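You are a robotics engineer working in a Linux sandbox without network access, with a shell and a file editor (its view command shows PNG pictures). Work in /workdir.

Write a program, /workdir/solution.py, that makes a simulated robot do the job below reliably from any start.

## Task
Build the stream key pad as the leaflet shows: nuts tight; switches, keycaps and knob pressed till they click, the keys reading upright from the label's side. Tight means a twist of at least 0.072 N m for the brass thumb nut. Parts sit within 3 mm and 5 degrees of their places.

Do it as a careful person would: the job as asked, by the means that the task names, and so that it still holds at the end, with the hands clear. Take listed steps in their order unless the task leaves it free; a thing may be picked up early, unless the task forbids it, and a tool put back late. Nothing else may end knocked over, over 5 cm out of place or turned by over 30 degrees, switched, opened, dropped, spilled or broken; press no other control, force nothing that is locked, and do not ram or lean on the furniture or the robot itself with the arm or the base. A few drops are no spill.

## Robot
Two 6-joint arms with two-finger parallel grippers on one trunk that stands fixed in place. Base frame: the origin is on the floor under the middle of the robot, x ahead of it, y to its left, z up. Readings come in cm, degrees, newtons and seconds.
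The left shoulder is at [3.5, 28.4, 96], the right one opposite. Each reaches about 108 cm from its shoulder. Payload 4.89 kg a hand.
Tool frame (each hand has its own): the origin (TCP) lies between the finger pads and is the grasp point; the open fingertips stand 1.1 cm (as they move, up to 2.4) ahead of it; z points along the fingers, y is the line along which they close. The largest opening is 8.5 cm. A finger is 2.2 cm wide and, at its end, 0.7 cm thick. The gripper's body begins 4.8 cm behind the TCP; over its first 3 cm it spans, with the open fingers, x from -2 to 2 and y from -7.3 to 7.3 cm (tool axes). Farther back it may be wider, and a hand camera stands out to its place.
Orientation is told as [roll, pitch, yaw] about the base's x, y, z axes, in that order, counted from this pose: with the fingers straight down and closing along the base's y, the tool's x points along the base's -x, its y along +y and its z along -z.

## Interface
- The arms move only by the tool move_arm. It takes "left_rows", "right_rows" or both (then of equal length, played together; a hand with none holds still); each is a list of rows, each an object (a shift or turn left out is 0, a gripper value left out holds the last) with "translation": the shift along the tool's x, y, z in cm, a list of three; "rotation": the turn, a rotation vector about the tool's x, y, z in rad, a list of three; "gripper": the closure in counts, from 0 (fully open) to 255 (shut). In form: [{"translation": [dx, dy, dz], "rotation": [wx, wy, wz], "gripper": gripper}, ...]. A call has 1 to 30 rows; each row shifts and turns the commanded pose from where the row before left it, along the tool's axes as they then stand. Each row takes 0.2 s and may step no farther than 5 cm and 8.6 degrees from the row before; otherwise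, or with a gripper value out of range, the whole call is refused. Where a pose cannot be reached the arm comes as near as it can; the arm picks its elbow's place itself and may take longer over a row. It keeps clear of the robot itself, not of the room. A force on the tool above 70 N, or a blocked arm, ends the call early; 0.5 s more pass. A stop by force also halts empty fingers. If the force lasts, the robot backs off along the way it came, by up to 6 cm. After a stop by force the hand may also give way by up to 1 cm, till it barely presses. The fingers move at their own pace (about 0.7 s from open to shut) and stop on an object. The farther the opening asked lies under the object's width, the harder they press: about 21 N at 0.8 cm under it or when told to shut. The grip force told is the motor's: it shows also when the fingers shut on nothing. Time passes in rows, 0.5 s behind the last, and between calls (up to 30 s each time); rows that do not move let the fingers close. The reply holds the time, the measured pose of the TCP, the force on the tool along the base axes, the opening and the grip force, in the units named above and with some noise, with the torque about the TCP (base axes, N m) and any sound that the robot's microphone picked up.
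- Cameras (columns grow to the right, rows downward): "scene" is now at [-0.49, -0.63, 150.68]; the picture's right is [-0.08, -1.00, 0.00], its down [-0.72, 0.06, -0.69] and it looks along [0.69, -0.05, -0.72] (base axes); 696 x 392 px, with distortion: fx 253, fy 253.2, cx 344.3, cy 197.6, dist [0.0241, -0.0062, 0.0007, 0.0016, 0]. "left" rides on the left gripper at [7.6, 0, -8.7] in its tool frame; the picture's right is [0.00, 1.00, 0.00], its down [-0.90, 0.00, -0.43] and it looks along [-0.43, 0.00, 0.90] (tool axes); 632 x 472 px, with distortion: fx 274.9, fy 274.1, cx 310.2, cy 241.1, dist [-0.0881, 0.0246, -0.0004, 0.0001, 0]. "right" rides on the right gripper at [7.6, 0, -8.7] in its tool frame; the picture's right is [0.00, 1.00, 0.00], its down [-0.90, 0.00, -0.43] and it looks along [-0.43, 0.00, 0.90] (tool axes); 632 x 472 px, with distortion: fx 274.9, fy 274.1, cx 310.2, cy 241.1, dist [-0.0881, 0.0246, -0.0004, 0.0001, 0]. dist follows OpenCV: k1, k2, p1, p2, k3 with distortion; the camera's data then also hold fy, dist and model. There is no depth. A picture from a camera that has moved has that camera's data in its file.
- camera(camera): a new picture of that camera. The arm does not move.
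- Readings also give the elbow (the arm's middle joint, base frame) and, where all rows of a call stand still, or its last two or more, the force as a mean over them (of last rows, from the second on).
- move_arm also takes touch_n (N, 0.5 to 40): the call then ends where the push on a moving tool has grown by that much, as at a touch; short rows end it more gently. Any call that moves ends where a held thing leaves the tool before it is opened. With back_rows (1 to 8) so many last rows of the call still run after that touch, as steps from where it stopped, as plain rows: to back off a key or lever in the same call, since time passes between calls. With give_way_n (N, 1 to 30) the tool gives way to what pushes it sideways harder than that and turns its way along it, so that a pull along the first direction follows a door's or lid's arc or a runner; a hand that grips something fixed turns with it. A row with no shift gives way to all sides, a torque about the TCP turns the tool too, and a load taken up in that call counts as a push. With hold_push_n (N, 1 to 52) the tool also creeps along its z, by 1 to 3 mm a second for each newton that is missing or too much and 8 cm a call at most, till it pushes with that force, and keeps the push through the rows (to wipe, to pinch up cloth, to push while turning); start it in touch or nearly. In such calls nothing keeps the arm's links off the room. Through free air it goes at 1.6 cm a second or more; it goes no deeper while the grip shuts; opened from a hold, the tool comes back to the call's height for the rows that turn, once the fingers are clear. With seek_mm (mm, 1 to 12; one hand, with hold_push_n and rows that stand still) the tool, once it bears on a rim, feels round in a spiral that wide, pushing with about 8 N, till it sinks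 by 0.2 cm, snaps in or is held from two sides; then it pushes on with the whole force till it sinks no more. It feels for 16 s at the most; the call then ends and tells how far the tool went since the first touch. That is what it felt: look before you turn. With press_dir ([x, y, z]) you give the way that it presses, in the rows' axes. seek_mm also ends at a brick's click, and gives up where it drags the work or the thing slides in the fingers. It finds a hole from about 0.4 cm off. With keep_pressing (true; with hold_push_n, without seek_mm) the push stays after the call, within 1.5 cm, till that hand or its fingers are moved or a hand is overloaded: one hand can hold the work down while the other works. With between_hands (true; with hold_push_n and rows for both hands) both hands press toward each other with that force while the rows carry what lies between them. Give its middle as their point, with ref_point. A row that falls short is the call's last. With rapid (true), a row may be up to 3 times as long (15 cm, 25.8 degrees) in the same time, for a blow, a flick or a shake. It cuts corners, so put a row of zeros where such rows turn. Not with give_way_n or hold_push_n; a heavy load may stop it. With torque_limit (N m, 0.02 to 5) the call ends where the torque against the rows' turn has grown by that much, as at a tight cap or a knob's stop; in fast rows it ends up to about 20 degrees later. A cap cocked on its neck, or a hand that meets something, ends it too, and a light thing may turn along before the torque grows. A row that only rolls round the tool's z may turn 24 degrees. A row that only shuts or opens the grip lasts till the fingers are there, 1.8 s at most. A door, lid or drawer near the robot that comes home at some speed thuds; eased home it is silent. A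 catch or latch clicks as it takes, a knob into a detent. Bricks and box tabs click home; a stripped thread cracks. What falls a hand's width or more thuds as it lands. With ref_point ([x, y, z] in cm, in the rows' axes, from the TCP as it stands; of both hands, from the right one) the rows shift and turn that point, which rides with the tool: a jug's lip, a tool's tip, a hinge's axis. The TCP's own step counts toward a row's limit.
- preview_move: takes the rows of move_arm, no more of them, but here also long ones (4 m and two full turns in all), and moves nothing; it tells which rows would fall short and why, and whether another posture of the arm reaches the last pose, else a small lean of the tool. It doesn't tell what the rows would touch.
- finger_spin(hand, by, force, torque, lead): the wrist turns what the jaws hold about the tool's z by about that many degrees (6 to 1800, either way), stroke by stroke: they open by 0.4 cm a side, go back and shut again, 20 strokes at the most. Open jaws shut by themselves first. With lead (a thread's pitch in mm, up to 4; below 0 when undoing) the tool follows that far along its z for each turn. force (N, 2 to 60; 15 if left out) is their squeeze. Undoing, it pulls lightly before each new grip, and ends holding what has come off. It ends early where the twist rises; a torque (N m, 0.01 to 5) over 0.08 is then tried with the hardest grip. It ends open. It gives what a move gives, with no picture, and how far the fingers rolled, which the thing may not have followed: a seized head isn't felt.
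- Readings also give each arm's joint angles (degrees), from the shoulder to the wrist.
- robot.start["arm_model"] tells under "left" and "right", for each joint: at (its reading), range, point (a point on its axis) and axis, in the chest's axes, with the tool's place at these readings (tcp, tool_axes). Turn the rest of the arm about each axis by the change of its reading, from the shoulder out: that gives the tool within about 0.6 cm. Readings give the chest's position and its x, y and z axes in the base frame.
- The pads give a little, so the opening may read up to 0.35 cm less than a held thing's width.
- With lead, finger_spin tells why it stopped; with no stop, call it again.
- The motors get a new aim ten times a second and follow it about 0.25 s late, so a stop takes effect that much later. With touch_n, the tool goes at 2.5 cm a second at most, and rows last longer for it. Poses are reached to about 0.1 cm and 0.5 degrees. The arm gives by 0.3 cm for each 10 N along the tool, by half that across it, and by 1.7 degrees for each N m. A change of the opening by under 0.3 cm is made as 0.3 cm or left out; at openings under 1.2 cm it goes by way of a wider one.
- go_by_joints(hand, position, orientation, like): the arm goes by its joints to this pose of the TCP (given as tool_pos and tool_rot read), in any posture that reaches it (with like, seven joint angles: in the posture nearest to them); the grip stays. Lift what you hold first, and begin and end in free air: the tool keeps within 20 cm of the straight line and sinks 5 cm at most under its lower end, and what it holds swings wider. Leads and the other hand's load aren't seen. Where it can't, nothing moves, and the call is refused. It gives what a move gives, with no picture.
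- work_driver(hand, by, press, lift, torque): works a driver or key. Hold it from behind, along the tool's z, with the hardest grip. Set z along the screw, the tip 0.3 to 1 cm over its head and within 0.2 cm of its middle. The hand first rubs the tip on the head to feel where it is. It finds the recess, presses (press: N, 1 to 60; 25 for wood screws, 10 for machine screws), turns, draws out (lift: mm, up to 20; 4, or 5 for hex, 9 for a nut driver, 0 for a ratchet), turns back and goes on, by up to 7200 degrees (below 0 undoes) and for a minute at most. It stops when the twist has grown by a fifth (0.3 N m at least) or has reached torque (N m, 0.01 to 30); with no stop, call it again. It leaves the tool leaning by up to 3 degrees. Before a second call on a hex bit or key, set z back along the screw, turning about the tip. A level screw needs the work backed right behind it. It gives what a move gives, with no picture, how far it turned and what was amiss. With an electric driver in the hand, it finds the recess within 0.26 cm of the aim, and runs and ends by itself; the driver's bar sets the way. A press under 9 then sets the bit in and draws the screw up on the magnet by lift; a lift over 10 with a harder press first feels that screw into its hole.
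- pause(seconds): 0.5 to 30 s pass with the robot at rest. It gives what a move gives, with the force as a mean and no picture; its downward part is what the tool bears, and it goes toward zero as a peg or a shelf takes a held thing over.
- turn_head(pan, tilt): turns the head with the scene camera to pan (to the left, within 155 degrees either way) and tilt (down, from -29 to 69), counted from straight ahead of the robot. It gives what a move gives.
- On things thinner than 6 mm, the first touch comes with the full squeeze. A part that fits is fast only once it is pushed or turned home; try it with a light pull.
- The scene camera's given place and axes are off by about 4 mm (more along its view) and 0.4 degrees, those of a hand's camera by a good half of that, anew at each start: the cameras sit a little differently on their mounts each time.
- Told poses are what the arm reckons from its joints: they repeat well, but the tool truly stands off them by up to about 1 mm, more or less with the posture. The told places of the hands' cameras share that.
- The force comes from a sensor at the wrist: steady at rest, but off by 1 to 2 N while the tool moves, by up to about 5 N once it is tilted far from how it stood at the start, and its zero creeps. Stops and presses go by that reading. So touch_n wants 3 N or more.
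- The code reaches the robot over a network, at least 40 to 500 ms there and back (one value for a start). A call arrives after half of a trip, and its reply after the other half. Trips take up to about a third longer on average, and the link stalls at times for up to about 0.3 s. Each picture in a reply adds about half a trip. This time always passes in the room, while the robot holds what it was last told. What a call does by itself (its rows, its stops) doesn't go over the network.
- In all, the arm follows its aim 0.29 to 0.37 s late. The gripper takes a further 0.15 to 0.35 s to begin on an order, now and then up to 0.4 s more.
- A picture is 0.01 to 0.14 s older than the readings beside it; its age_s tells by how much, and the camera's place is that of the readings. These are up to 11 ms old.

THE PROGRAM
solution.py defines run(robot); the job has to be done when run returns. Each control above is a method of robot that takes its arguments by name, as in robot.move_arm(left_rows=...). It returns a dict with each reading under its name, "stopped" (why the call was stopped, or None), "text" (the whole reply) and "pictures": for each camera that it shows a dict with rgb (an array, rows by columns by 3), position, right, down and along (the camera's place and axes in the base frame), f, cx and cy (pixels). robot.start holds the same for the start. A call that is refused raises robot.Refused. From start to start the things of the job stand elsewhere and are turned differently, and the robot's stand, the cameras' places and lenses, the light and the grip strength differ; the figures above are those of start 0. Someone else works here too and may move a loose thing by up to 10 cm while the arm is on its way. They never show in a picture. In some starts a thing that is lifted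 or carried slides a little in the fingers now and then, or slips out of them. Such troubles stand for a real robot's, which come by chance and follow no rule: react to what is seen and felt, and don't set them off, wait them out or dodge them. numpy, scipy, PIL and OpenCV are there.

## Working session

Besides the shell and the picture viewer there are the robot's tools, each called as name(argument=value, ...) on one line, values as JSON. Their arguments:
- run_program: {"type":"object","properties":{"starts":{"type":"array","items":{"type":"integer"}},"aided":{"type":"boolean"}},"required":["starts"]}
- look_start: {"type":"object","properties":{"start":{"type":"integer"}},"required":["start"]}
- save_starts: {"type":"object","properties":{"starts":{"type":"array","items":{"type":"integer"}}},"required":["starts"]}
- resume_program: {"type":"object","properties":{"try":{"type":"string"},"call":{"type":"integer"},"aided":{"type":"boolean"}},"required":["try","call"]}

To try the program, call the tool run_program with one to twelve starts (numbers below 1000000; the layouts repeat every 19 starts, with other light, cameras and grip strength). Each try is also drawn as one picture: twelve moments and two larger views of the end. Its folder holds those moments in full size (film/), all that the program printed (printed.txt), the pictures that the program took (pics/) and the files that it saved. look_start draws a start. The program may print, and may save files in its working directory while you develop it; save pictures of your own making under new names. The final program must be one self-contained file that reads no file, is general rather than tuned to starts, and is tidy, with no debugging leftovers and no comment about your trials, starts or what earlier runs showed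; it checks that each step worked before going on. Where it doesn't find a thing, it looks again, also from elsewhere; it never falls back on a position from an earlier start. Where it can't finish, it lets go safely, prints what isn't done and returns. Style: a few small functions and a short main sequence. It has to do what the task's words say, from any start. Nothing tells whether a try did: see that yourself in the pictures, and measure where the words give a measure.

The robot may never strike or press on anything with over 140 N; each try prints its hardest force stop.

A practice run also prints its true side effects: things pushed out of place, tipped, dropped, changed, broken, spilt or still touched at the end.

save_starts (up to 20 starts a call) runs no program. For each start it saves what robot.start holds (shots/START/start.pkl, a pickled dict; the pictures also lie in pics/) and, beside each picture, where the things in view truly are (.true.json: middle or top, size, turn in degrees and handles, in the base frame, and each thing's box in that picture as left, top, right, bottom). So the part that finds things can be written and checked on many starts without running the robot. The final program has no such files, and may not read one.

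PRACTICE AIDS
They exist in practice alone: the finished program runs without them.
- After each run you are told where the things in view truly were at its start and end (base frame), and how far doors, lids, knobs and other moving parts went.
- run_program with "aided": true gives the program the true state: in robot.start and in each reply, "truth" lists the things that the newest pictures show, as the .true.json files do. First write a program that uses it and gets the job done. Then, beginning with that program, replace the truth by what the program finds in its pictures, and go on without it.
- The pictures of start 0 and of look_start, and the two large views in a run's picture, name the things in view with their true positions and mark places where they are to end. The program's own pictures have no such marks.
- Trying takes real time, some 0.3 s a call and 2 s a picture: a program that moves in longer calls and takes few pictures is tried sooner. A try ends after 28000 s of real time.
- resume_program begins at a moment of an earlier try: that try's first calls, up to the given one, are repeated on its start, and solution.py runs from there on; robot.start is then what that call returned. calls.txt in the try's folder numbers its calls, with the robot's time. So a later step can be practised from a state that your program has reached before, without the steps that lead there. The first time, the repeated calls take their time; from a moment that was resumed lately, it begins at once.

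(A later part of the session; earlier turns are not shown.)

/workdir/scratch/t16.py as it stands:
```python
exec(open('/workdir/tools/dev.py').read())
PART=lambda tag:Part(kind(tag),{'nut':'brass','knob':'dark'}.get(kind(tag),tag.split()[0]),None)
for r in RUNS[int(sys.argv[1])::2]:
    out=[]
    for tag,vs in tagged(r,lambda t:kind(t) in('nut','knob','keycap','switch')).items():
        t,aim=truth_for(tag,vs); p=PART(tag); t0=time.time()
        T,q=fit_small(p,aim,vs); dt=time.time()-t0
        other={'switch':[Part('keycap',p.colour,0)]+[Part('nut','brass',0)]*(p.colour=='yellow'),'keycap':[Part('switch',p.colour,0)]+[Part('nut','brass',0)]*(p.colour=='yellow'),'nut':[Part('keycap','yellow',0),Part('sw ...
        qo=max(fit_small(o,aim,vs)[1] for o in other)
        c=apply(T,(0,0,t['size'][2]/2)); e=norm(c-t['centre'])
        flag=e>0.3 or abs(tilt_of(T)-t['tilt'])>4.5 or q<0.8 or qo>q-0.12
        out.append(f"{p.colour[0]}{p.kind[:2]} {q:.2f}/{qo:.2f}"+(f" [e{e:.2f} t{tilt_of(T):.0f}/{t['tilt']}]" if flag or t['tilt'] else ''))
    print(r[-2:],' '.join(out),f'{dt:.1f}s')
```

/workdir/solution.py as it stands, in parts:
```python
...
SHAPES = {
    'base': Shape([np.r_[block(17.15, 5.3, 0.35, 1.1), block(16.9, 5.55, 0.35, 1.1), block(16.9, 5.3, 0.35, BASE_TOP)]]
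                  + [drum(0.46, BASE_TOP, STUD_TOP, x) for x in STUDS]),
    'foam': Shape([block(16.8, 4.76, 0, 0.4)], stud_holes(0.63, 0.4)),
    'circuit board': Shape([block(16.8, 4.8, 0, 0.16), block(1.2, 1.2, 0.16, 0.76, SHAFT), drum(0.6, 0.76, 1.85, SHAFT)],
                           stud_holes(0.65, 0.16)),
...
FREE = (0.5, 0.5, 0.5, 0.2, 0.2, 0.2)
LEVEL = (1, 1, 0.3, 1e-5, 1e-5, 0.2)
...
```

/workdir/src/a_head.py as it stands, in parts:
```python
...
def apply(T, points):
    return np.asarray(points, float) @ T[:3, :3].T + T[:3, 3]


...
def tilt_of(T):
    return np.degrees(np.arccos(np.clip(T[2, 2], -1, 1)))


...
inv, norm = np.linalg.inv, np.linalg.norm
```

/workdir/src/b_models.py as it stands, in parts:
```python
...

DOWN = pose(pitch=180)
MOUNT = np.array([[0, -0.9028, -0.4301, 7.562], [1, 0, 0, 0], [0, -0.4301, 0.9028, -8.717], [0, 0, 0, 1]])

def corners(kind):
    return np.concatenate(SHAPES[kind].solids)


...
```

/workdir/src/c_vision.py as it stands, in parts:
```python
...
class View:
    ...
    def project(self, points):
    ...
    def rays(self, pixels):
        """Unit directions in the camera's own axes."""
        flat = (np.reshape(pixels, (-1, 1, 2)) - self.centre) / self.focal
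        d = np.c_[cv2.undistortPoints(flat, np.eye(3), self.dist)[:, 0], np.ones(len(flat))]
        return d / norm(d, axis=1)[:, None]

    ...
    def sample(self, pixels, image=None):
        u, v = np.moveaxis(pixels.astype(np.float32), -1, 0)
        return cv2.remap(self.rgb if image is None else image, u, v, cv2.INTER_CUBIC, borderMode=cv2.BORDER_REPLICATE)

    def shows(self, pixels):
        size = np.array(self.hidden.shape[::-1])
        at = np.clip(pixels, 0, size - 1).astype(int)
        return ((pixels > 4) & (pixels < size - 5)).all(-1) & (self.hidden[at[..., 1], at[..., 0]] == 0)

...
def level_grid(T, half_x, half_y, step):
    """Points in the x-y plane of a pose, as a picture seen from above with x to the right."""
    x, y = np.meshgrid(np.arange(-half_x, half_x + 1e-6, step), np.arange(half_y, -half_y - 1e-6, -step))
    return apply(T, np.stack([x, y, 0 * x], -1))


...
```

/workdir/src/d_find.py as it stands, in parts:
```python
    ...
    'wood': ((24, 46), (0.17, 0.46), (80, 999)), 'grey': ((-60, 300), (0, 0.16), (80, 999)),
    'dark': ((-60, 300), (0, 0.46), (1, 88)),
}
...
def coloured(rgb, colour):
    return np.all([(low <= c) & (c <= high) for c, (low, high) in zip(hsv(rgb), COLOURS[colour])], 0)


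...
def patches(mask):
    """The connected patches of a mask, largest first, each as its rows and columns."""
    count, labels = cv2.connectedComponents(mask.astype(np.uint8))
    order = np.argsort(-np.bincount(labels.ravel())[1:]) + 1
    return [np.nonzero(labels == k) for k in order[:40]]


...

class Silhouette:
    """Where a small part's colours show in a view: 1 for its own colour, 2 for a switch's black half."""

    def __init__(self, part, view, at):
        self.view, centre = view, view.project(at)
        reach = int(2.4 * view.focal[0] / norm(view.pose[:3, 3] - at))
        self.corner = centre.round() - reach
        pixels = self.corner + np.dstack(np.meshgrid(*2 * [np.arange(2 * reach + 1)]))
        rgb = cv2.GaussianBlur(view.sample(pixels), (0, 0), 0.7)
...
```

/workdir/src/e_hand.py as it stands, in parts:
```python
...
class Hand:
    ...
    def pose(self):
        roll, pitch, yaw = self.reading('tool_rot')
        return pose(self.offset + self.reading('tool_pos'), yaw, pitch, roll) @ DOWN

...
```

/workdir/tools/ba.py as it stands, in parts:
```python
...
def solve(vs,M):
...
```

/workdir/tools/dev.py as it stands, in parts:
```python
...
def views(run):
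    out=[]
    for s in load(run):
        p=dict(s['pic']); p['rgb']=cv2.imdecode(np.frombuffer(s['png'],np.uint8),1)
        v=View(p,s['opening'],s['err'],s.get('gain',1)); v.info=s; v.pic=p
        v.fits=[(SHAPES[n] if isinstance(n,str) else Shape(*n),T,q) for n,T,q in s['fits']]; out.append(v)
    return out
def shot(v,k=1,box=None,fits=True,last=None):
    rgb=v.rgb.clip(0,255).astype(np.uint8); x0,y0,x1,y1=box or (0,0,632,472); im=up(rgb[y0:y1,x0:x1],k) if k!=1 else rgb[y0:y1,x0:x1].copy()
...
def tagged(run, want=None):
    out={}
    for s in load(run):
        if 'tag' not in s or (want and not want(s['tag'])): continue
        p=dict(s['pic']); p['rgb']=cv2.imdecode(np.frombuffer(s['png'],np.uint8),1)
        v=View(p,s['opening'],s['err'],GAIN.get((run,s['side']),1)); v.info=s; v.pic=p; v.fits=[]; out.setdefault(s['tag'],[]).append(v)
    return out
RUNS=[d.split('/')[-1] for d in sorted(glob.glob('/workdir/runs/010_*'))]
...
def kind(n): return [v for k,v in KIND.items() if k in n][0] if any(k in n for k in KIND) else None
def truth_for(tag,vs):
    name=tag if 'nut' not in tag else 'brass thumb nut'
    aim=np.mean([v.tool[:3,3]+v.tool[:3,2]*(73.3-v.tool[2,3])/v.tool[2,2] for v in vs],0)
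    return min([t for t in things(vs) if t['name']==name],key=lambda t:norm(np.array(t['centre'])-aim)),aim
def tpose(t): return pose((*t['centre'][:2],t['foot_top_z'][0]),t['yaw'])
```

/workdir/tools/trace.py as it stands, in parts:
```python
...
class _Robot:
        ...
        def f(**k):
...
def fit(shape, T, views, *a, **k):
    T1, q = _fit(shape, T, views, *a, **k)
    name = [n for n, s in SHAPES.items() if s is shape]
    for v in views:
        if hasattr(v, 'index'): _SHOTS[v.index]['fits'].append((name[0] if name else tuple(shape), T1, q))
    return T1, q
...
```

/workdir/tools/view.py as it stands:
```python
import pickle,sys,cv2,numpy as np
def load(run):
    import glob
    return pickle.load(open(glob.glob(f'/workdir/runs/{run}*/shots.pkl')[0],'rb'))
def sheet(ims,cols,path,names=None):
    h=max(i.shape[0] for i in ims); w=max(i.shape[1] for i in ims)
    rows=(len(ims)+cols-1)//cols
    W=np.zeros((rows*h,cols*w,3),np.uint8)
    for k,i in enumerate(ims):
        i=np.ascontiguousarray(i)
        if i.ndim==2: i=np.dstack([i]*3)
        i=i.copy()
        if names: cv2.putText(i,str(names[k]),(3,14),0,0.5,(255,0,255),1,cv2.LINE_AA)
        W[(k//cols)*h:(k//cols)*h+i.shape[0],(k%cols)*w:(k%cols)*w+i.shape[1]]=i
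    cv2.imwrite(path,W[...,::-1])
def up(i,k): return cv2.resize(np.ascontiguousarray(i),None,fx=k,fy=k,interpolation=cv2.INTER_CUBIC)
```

View /workdir/scratch/a.png

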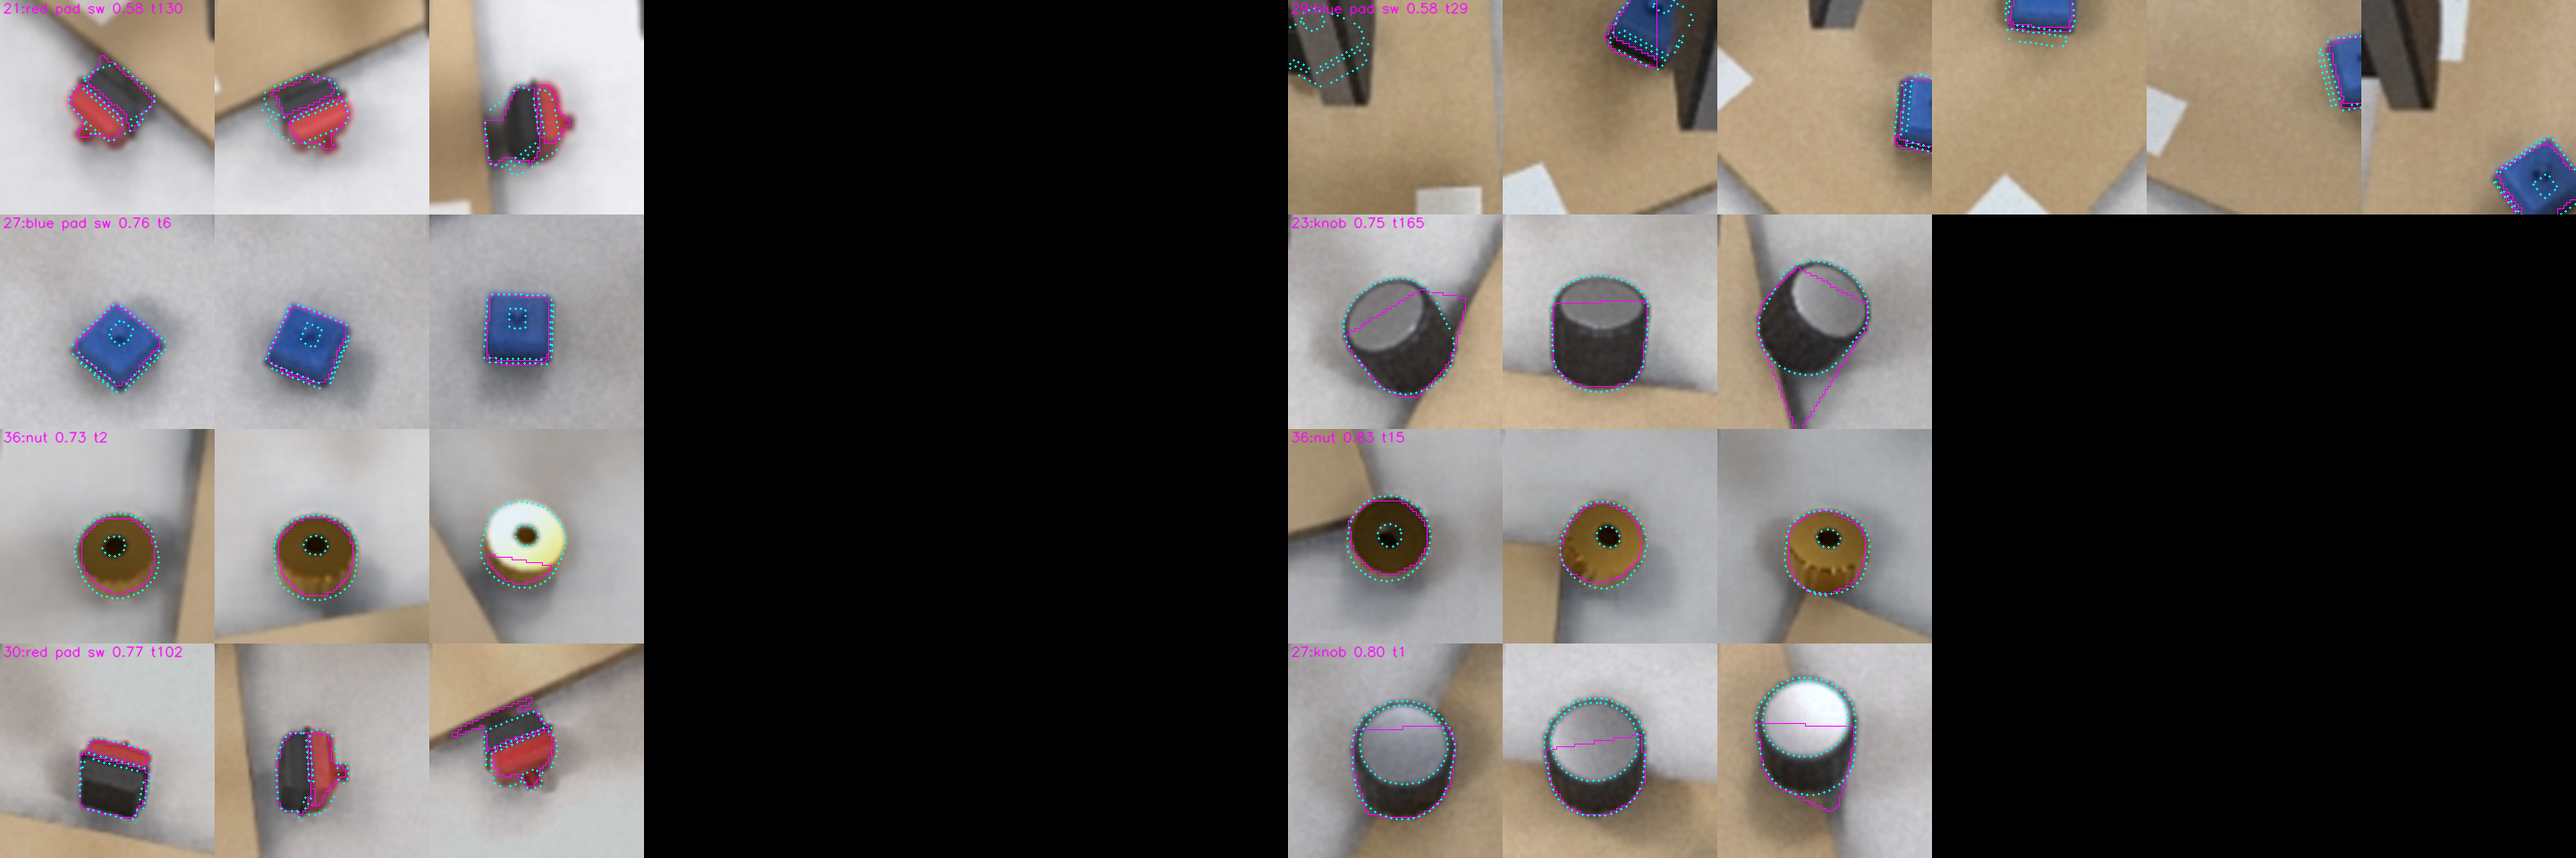

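```bash
cd /workdir && python3 - <<'P'
s=open('src/d_find.py').read()
a=s.index("class Silhouette:")
s=s[:a]+'''class Patch:
    """A view's colours around a small part: label 1 for the part's own colour and 2 for black."""

    def __init__(self, part, view, at):
        self.view, self.kind = view, part.kind
        reach = int(2.4 * view.focal[0] / norm(view.pose[:3, 3] - at))
        self.corner = view.project(at).round() - reach
        pixels = self.corner + np.dstack(np.meshgrid(*2 * [np.arange(2 * reach + 1)]))
        rgb, self.shown = view.sample(pixels), view.shows(pixels)
        dark, own = coloured(rgb, 'dark') & self.shown, coloured(rgb, part.colour) & self.shown
        self.body = self.middle_patch(own | dark if part.kind == 'switch' else own)
        if part.kind == 'knob':
            self.labels, self.sure = np.where(dark, 2, 1), np.zeros_like(own)
        else:
            self.sure = self.body & own if part.kind == 'switch' else self.body
            self.labels = np.where(self.sure, 1, 2 * dark)

    @staticmethod
    def middle_patch(mask):
        """The filled outline of the patch in the middle of a mask."""
        mask = cv2.morphologyEx(mask.astype(np.uint8), cv2.MORPH_CLOSE, np.ones((3, 3)))
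        mask = cv2.morphologyEx(mask, cv2.MORPH_OPEN, np.ones((4, 4)), anchor=(2, 2))
        found, filled = [np.c_[p[::-1]] for p in patches(mask)], np.zeros_like(mask)
        if found:
            nearest = max(found, key=lambda p: np.exp(-25 * norm(p / len(mask) - 0.5, axis=1) ** 2).sum())
            cv2.fillConvexPoly(filled, cv2.convexHull(nearest.astype(np.int32)), 1)
        return filled > 0

    def ray(self):
        middle = self.corner + np.mean(np.nonzero(self.body), 1)[::-1]
        return self.view.pose[:3, 3], self.view.pose[:3, :3] @ self.view.rays(middle)[0]

    def overlap(self, T):
        shape, drawn, eye = SHAPES[self.kind], np.zeros(self.labels.shape, np.uint8), (inv(T) @ self.view.pose)[2, 3]
        pieces = zip(shape.solids + list(shape.rims), (2, 1) if self.kind == 'knob' else (1, 1, 2 - (self.kind == 'nut'), 2))
        for piece, label in sorted(pieces, key=lambda p: -abs(p[0][:, 2].mean() - eye)):
            pixels = (self.view.project(apply(T, piece)) - self.corner) * 8
            cv2.fillConvexPoly(drawn, cv2.convexHull(pixels.astype(np.int32)), label, shift=3)
        return np.count_nonzero(drawn & self.labels) / (np.count_nonzero((drawn | self.sure) * self.shown) + 1)


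def orientations(kind):
    """Ways that a small part may be turned, about 15 degrees apart."""
    k = np.arange(160)
    ups = zip(np.degrees(np.arccos(1 - k / 79.5)), 137.5 * k)
    spins = range(0, 90, 15) if SYMMETRY[kind] else [0]
    return [pose(yaw=way, pitch=tilt) @ pose(yaw=spin) for tilt, way in ups for spin in spins]


def nudged(T, score):
    """A pose shifted step by step for as long as its score grows."""
    for step in (0.3, 0.2, 0.1):
        for axis in np.eye(3):
            T = max((pose(axis * d) @ T for d in (0, step, -step)), key=score)
    return T


def fit_small(part, at, views):
    """The pose of a small part near a place, however it lies, and how well it matches (1 at best)."""
    marks = [m for m in (Patch(part, view, at) for view in views) if m.body.any()]
    if len(marks) < 2:
        return pose(at), 0.0
    across = [(np.eye(3) - np.outer(d, d), eye) for eye, d in (m.ray() for m in marks)]
    centre = np.linalg.solve(sum(a for a, _ in across), sum(a @ eye for a, eye in across))
    middle, guesses = 0.47 * corners(part.kind)[:, 2].max(), []

    def overlap(T):
        return np.mean([m.overlap(T) for m in marks])

    for _ in range(2):
        ranked = sorted((pose(centre) @ R @ pose((0, 0, -middle)) for R in orientations(part.kind)), key=overlap, reverse=True)
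        chosen = ranked[:5] + [next(T for T in ranked if low <= tilt_of(T) < low + 30) for low in range(0, 180, 30)]
        guesses += [nudged(T, overlap) for T in chosen + [next(T for T in ranked if tilt_of(T) < 1)]]
        centre = apply(max(guesses, key=overlap), (0, 0, middle))
    turn = 0.2 if SYMMETRY[part.kind] else 1e-5
    fits = [fit(SHAPES[part.kind], T, views, FREE[:5] + (turn,), (4, 4, 3, 3, 2, 1.5)) for T in guesses]
    return max(((T, (share + overlap(T)) / 2) for T, share in fits), key=lambda f: f[1])
'''
s=s.replace("(1, 88))","(1, 82))")
open('src/d_find.py','w').write(s)
s=open('tools/dev.py').read()
s=s.replace("    return out\nRUNS","    return {k:(v if k in('cal','over') else v[-3:]) for k,v in out.items()}\nRUNS")
open('tools/dev.py','w').write(s)
P
export OMP_NUM_THREADS=1 OPENBLAS_NUM_THREADS=1; python3 scratch/t16.py 0 > scratch/o1 & python3 scratch/t16.py 1 > scratch/o2; wait; cat scratch/o1 scratch/o2
```

```text
21 rsw 0.62/0.43 [e0.08 t106/100] bke 0.88/0.55 yke 0.90/0.62 bnu 0.80/0.55 [e0.07 t45/46] bsw 0.85/0.66 ysw 0.87/0.69 rke 0.93/0.59 bnu 0.92/0.59 dkn 0.90/0.52 1.1s
27 ysw 0.84/0.67 yke 0.92/0.64 bsw 0.76/0.63 [e0.16 t2/0] rsw 0.83/0.64 bke 0.87/0.59 [e0.26 t40/37] rke 0.92/0.54 bnu 0.89/0.58 bnu 0.90/0.59 dkn 0.92/0.45 1.0s
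30 bke 0.91/0.59 bsw 0.83/0.61 ysw 0.88/0.68 yke 0.89/0.67 [e0.19 t6/0] rsw 0.79/0.45 [e0.18 t102/100] rke 0.93/0.55 bnu 0.91/0.57 dkn 0.95/0.43 bnu 0.80/0.50 [e0.14 t2/0] 1.4s
32 bke 0.91/0.60 ysw 0.86/0.66 rke 0.94/0.61 yke 0.88/0.64 rsw 0.85/0.65 bsw 0.82/0.62 bnu 0.88/0.63 dkn 0.94/0.43 bnu 0.84/0.62 [e0.16 t45/47] 1.2s
35 ysw 0.86/0.65 bke 0.89/0.65 rsw 0.84/0.66 yke 0.90/0.69 bsw 0.86/0.67 rke 0.92/0.59 bnu 0.93/0.60 dkn 0.94/0.48 bnu 0.93/0.59 1.3s
23 rke 0.80/0.52 [e0.08 t2/0] bke 0.89/0.66 [e0.06 t19/17] bsw 0.82/0.63 rsw 0.76/0.65 [e0.13 t4/0] ysw 0.81/0.67 yke 0.90/0.61 bnu 0.81/0.62 dkn 0.90/0.55 [e0.12 t21/23] bnu 0.83/0.60 1.3s
29 yke 0.90/0.67 bsw 0.81/0.62 rke 0.87/0.57 bke 0.90/0.60 bnu 0.80/0.57 [e0.12 t48/48] ysw 0.83/0.67 rsw 0.85/0.65 bnu 0.87/0.58 dkn 0.85/0.50 0.9s
31 yke 0.79/0.60 [e0.16 t160/28] bsw 0.84/0.63 bke 0.89/0.55 ysw 0.86/0.67 rke 0.94/0.59 rsw 0.82/0.67 bnu 0.86/0.50 dkn 0.94/0.43 bnu 0.77/0.56 [e0.19 t1/0] 1.4s
34 rsw 0.79/0.36 [e0.26 t140/140] yke 0.88/0.63 rke 0.92/0.57 bsw 0.82/0.63 ysw 0.84/0.64 bke 0.91/0.59 bnu 0.88/0.56 bnu 0.91/0.56 dkn 0.93/0.43 0.9s
36 yke 0.91/0.63 bnu 0.70/0.47 [e0.08 t2/0] rsw 0.84/0.64 ysw 0.86/0.66 bke 0.91/0.60 bsw 0.84/0.65 rke 0.93/0.60 bnu 0.83/0.59 [e0.17 t15/17] dkn 0.92/0.50 1.0s
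```

```bash
cd /workdir && python3 - <<'P'
s=open('src/d_find.py').read()
s=s.replace("""cv2.MORPH_OPEN, np.ones((4, 4)), anchor=(2, 2))""","""cv2.MORPH_OPEN, cv2.getStructuringElement(cv2.MORPH_ELLIPSE, (5, 5)))""")
open('src/d_find.py','w').write(s)
P
cat > scratch/t18.py <<'E'
exec(open('/workdir/tools/dev.py').read())
tops={}
for r in RUNS:
    for tag,vs in tagged(r,lambda t:kind(t)=='keycap').items():
        t,aim=truth_for(tag,vs)
        if t['tilt']: continue
        T,q=fit(SHAPES['keycap'],tpose(t),vs,LEVEL)
        g=level_grid(T@pose((0,0,0.95)),0.75,0.75,0.025)
        tops.setdefault(tag,[]).append(np.mean([v.sample(v.project(g)) for v in vs],0))
ims=[]
for k,v in tops.items():
    ims+=[up(np.mean(v,0).clip(0,255).astype(np.uint8),3)]+[up(a.clip(0,255).astype(np.uint8),3) for a in v[:5]]
    m=np.mean(v,0)[...,1]; m=np.abs(m-np.median(m))[6:-6,4:-4]; ys,xs=np.nonzero(m>m.max()*0.45); print(k,(xs.min()+4)*.025-.75,(xs.max()+4)*.025-.75,.75-(ys.max()+6)*.025,.75-(ys.min()+6)*.025)
sheet(ims,6,'scratch/a.png')
E
python3 scratch/t18.py
```

```text
blue pad keycap -0.625 0.5750000000000002 -0.17500000000000004 0.19999999999999996
yellow pad keycap -0.6 0.5250000000000001 -0.125 0.17499999999999993
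red pad keycap -0.625 0.55 -0.20000000000000007 0.19999999999999996
```

View /workdir/scratch/a.png

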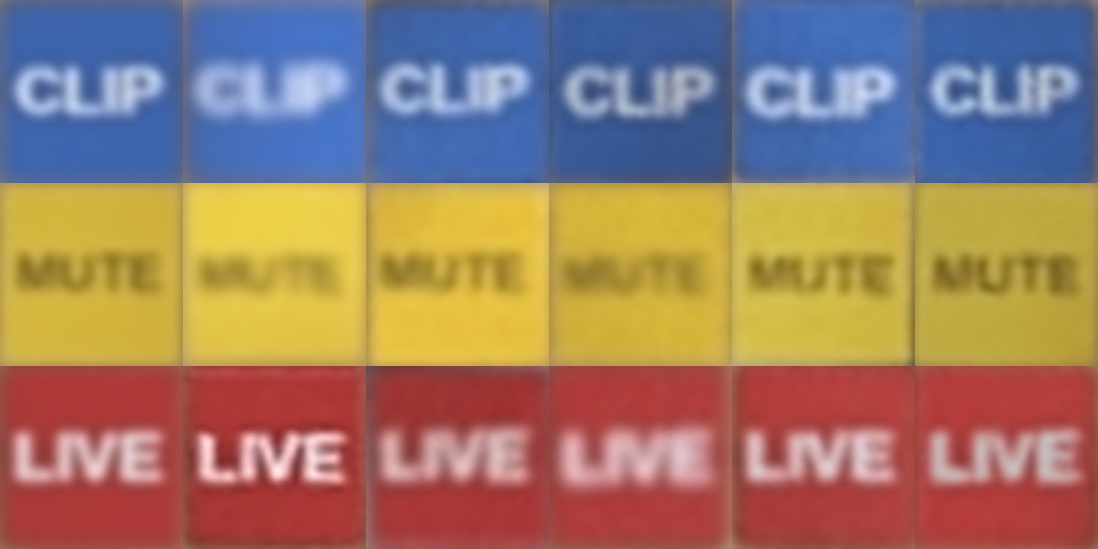

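```bash
cd /workdir && python3 - <<'P'
s=open('src/b_models.py').read()
s=s.replace("""DOWN = pose(pitch=180)
""","""LEGENDS = {  # the pen strokes of LIVE, CLIP and MUTE, as x, y, x, y, ... in tenths of a millimetre
    'red': [(-57, 16, -57, -15, -36, -15), (-26, 17, -26, -17), (-12, 17, 3, -16, 18, 17),
            (55, 15, 32, 15, 32, -15, 55, -15), (32, 0, 52, 0)],
    'blue': [(-33, 9, -45, 16, -57, 9, -57, -9, -45, -16, -33, -9), (-20, 17, -20, -15, 0, -15), (10, 17, 10, -17),
             (26, -17, 26, 15, 46, 15, 52, 6, 46, -2, 26, -2)],
    'yellow': [(-58, -13, -58, 13, -46, -12, -34, 13, -34, -13), (-21, 13, -21, -8, -11, -13, -1, -8, -1, 13),
               (7, 12, 28, 12), (17, 12, 17, -13), (56, 12, 37, 12, 37, -12, 56, -12), (37, 0, 54, 0)],
}

DOWN = pose(pitch=180)
""")
open('src/b_models.py','w').write(s)
s=open('src/d_find.py').read()
s=s.replace("""def nudged(""","""def read_legend(colour, T, views):
    \"\"\"For a keycap turned by 0, 90, 180 and 270 degrees from T: how well its word reads upright (1 at best).\"\"\"
    word = np.zeros((61, 133), np.float32)
    cv2.polylines(word, [np.reshape(s, (-1, 2)) * (1, -1) + (66, 30) for s in LEGENDS[colour]], False, 1, 7)
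    word = cv2.GaussianBlur(word, (0, 0), 4)[::3, ::3] * (-1 if colour == 'yellow' else 1)
    scores = []
    for view in views:
        eye = (inv(T) @ view.pose)[:3, 3]
        if eye[2] > 0.5 * norm(eye):
            top = view.sample(view.project(level_grid(T @ pose((0, 0, 0.95)), 0.81, 0.81, 0.03)))[..., 1]
            scores.append([cv2.matchTemplate(np.rot90(top, -k)[11:-11].copy(), word, cv2.TM_CCOEFF_NORMED).max() for k in range(4)])
    return np.mean(scores, 0) if scores else np.full(4, 0.5)


def nudged(""")
open('src/d_find.py','w').write(s)
P
cat > scratch/t19.py <<'E'
exec(open('/workdir/tools/dev.py').read())
for r in RUNS:
    out=[]
    for tag,vs in sorted(tagged(r,lambda t:kind(t)=='keycap').items()):
        t,aim=truth_for(tag,vs)
        if t['tilt']: continue
        T,q=fit(SHAPES['keycap'],tpose(t),vs,LEVEL); c=tag.split()[0]
        s=read_legend(c,T,vs); each=[read_legend(c,T,[v]) for v in vs]
        out.append(f"{c[0]} {s[0]:.2f} {s[2]:.2f} {max(s[1],s[3]):.2f} min {min(e[0]-e[2] for e in each):.2f} |")
    print(r[-2:],*out, np.argmax(read_legend(c,T@pose(yaw=-90),vs)))
E
python3 scratch/t19.py
```

```text
21 b 0.90 0.64 0.20 min 0.20 | r 0.90 0.56 0.18 min 0.30 | y 0.90 0.80 0.02 min 0.09 | 1
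23 r 0.92 0.61 0.13 min 0.25 | y 0.93 0.77 0.01 min 0.14 | 1
27 r 0.88 0.67 0.16 min 0.20 | y 0.92 0.77 0.01 min 0.12 | 1
29 b 0.93 0.62 0.23 min 0.29 | r 0.92 0.59 0.15 min 0.30 | y 0.90 0.78 0.04 min 0.09 | 1
30 b 0.92 0.60 0.20 min 0.29 | r 0.91 0.65 0.17 min 0.25 | y 0.94 0.80 0.04 min 0.13 | 1
31 b 0.92 0.62 0.22 min 0.28 | r 0.91 0.62 0.14 min 0.26 | 1
32 b 0.92 0.61 0.20 min 0.30 | r 0.91 0.57 0.16 min 0.34 | y 0.89 0.75 0.04 min 0.14 | 1
34 b 0.93 0.63 0.20 min 0.28 | r 0.90 0.59 0.19 min 0.32 | y 0.87 0.75 0.02 min 0.07 | 1
35 b 0.88 0.57 0.19 min 0.30 | r 0.91 0.54 0.16 min 0.36 | y 0.83 0.69 0.06 min 0.14 | 1
36 b 0.92 0.61 0.21 min 0.29 | r 0.93 0.64 0.20 min 0.27 | y 0.90 0.79 0.02 min 0.09 | 1
```

```bash
cd /workdir && ls && wc -l src/*.py tools/* && cat src/a_head.py src/b_models.py
```

```text
pics
runs
scratch
shots
solution.py
src
start0
tools
   76 src/a_head.py
   76 src/b_models.py
  186 src/c_vision.py
  171 src/d_find.py
  112 src/e_hand.py
   44 src/f_look.py
   77 tools/ba.py
   53 tools/dev.py
   54 tools/exlib.py
   11 tools/mk.sh
   56 tools/trace.py
   16 tools/view.py
  932 total
"""Builds the stream key pad: base, foam, circuit board, plate, nuts, switches, keycaps, knob.

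Lengths are in cm and angles in degrees. A pose is a 4 x 4 matrix; a part's origin is the middle of its
underside, with x to the right and y to the back as one sees the finished pad from the label's side.
"""
from collections import namedtuple

import cv2
import numpy as np
from scipy.optimize import least_squares
from scipy.spatial.distance import cdist
from scipy.spatial.transform import Rotation


class Failed(Exception):
    """A step did not work."""


# ---------------------------------------------------------------- geometry

def pose(at=(0, 0, 0), yaw=0.0, pitch=0.0, roll=0.0):
    T = np.eye(4)
    T[:3, :3] = Rotation.from_euler('xyz', [roll, pitch, yaw], degrees=True).as_matrix()
    T[:3, 3] = at
    return T


def twist(d):
    """The pose that shifts by d[:3] and turns by the rotation vector d[3:] (rad)."""
    T = pose(d[:3])
    T[:3, :3] = Rotation.from_rotvec(d[3:6]).as_matrix()
    return T


def untwist(T):
    return np.r_[T[:3, 3], Rotation.from_matrix(T[:3, :3]).as_rotvec()]


def apply(T, points):
    return np.asarray(points, float) @ T[:3, :3].T + T[:3, 3]


def wrap(angle, period=360):
    return (angle + period / 2) % period - period / 2


def yaw_of(T):
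    return np.degrees(np.arctan2(T[1, 0], T[0, 0]))


def tilt_of(T):
    return np.degrees(np.arccos(np.clip(T[2, 2], -1, 1)))


def rectangle(length, width, z, x=0.0):
    return np.array([[x + a * length / 2, b * width / 2, z] for a, b in ((1, 1), (-1, 1), (-1, -1), (1, -1))])


def circle(diameter, z, x=0.0):
    a = np.linspace(0, 2 * np.pi, 24, endpoint=False)
    return np.c_[x + diameter / 2 * np.cos(a), diameter / 2 * np.sin(a), np.full(24, z)]


def block(length, width, z0, z1, x=0.0):
    return np.r_[rectangle(length, width, z0, x), rectangle(length, width, z1, x)]


def drum(diameter, z0, z1, x=0.0):
    return np.r_[circle(diameter, z0, x), circle(diameter, z1, x)]


def taper(*levels):
    return np.concatenate([rectangle(width, width, z) for width, z in levels])


inv, norm = np.linalg.inv, np.linalg.norm


# ---------------------------------------------------------------- the kit and the hand

TABLE, BOARD = 72.0, 72.7
STUDS, KEYS, SHAFT = (-7.4, 7.4), {'red': -4.6, 'blue': -2.1, 'yellow': 0.4}, 4.1
BASE_TOP, PLATE_TOP, STUD_TOP = 1.4, 2.45, 3.0

Shape = namedtuple('Shape', 'solids rims', defaults=[()])  # convex solids, and loops drawn on top faces
Part = namedtuple('Part', 'kind colour seat')  # the seat is its pose on the finished pad


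def stud_holes(diameter, z):
    return [circle(diameter, z, x) for x in STUDS]


SHAPES = {
    'kit board': Shape([block(60, 30, -0.7, 0)]),
    'base': Shape([np.r_[block(17.17, 5.27, 0.4, 1.26), block(16.89, 5.55, 0.4, 1.26), block(16.89, 5.27, 0.26, BASE_TOP)]]
                  + [drum(0.45, BASE_TOP, STUD_TOP, x) for x in STUDS]),
    'foam': Shape([block(16.76, 4.76, 0, 0.4)], stud_holes(0.6, 0.4)),
    'circuit board': Shape([block(16.76, 4.76, 0, 0.16), block(1.15, 1.15, 0.16, 0.8, SHAFT), drum(0.6, 0.8, 1.8, SHAFT)],
                           stud_holes(0.63, 0.16)),
    'plate': Shape([block(16.8, 4.8, 0, 0.5)], stud_holes(0.59, 0.5) + [circle(1.8, 0.5, SHAFT)]
                   + [rectangle(1.41, 1.41, 0.5, x) for x in KEYS.values()]),
    'nut': Shape([np.r_[drum(1.85, 0.47, 1.18), drum(1.69, 0.41, 1.27)], drum(1.25, 0, 0.41)], [circle(0.52, 1.27)]),
    'switch': Shape([taper((1.36, 0.56), (1.48, 0.7), (1.48, 0.95), (1.22, 1.18)), taper((0.34, 1.18), (0.34, 1.53)),
                     taper((1.13, 0), (1.34, 0.13), (1.34, 0.5)), taper((1.56, 0.5), (1.56, 0.56))]),
    'keycap': Shape([taper((1.73, 0), (1.57, 0.87), (1.44, 0.95))]),
    'knob': Shape([np.r_[drum(2.14, 0, 1.52), circle(2.02, 1.66)]], [circle(1.82, 1.66)]),
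}
SYMMETRY = {'base': 360, 'foam': 180, 'circuit board': 360, 'plate': 360, 'nut': 0, 'switch': 90, 'keycap': 360, 'knob': 0}

BASE = Part('base', 'dark', pose())
LAYERS = [Part('foam', 'pink', pose((0, 0, BASE_TOP))), Part('circuit board', 'green', pose((0, 0, 1.77))),
          Part('plate', 'grey', pose((0, 0, 1.95)))]
NUTS = [Part('nut', 'brass', pose((x, 0, PLATE_TOP))) for x in STUDS]
SWITCHES = [Part('switch', colour, pose((x, 0, 1.96))) for colour, x in KEYS.items()]
KEYCAPS = [Part('keycap', colour, pose((x, 0, 3.12))) for colour, x in KEYS.items()]
KNOB = Part('knob', 'dark', pose((SHAFT, 0, 2.85)))

LEGENDS = {  # the pen strokes of LIVE, CLIP and MUTE, as x, y, x, y, ... in tenths of a millimetre
    'red': [(-57, 16, -57, -15, -36, -15), (-26, 17, -26, -17), (-12, 17, 3, -16, 18, 17),
            (55, 15, 32, 15, 32, -15, 55, -15), (32, 0, 52, 0)],
    'blue': [(-33, 9, -45, 16, -57, 9, -57, -9, -45, -16, -33, -9), (-20, 17, -20, -15, 0, -15), (10, 17, 10, -17),
             (26, -17, 26, 15, 46, 15, 52, 6, 46, -2, 26, -2)],
    'yellow': [(-58, -13, -58, 13, -46, -12, -34, 13, -34, -13), (-21, 13, -21, -8, -11, -13, -1, -8, -1, 13),
               (7, 12, 28, 12), (17, 12, 17, -13), (56, 12, 37, 12, 37, -12, 56, -12), (37, 0, 54, 0)],
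}

DOWN = pose(pitch=180)
MOUNT = np.array([[0, -0.9028, -0.4301, 7.562], [1, 0, 0, 0], [0, -0.4301, 0.9028, -8.717], [0, 0, 0, 1]])


def corners(kind):
    return np.concatenate(SHAPES[kind].solids)


def is_long(part):
    return np.ptp(corners(part.kind)[:, 0]) > 10


def fingertip(opening):
    """How far the fingertips stand ahead of the TCP."""
    return np.sqrt(5.715 ** 2 - (opening / 2 - 0.55) ** 2) - 3.305


def hand_solids(opening):
    """Pads, links and body of a gripper, in its tool frame."""
    y, z = opening / 2, fingertip(opening)
    pad = [(1.1, y, z), (1.1, y + 0.75, z), (1.1, y, z - 3.8), (1.1, y + 1.4, z - 2.6), (1.1, y + 1.4, z - 3.8)]
    link = [(1.95, y + 0.2, z - 4.3), (1.95, y + 0.9, z - 3.5), (1.4, y + 3.1, z - 4.5), (1.4, y + 3.6, z - 5.5),
            (1.95, 0.5, -8.0), (1.0, 5.0 + y / 2, -7.5)]
    solids = [np.array([(a * px, side * py, pz) for px, py, pz in part for a in (1, -1)])
              for part in (pad, link) for side in (1, -1)]
    return solids + [np.r_[block(4.0, 4.0, -8.0, -5.2), block(6.5, 7.5, -8.0, -7.0)]]
```

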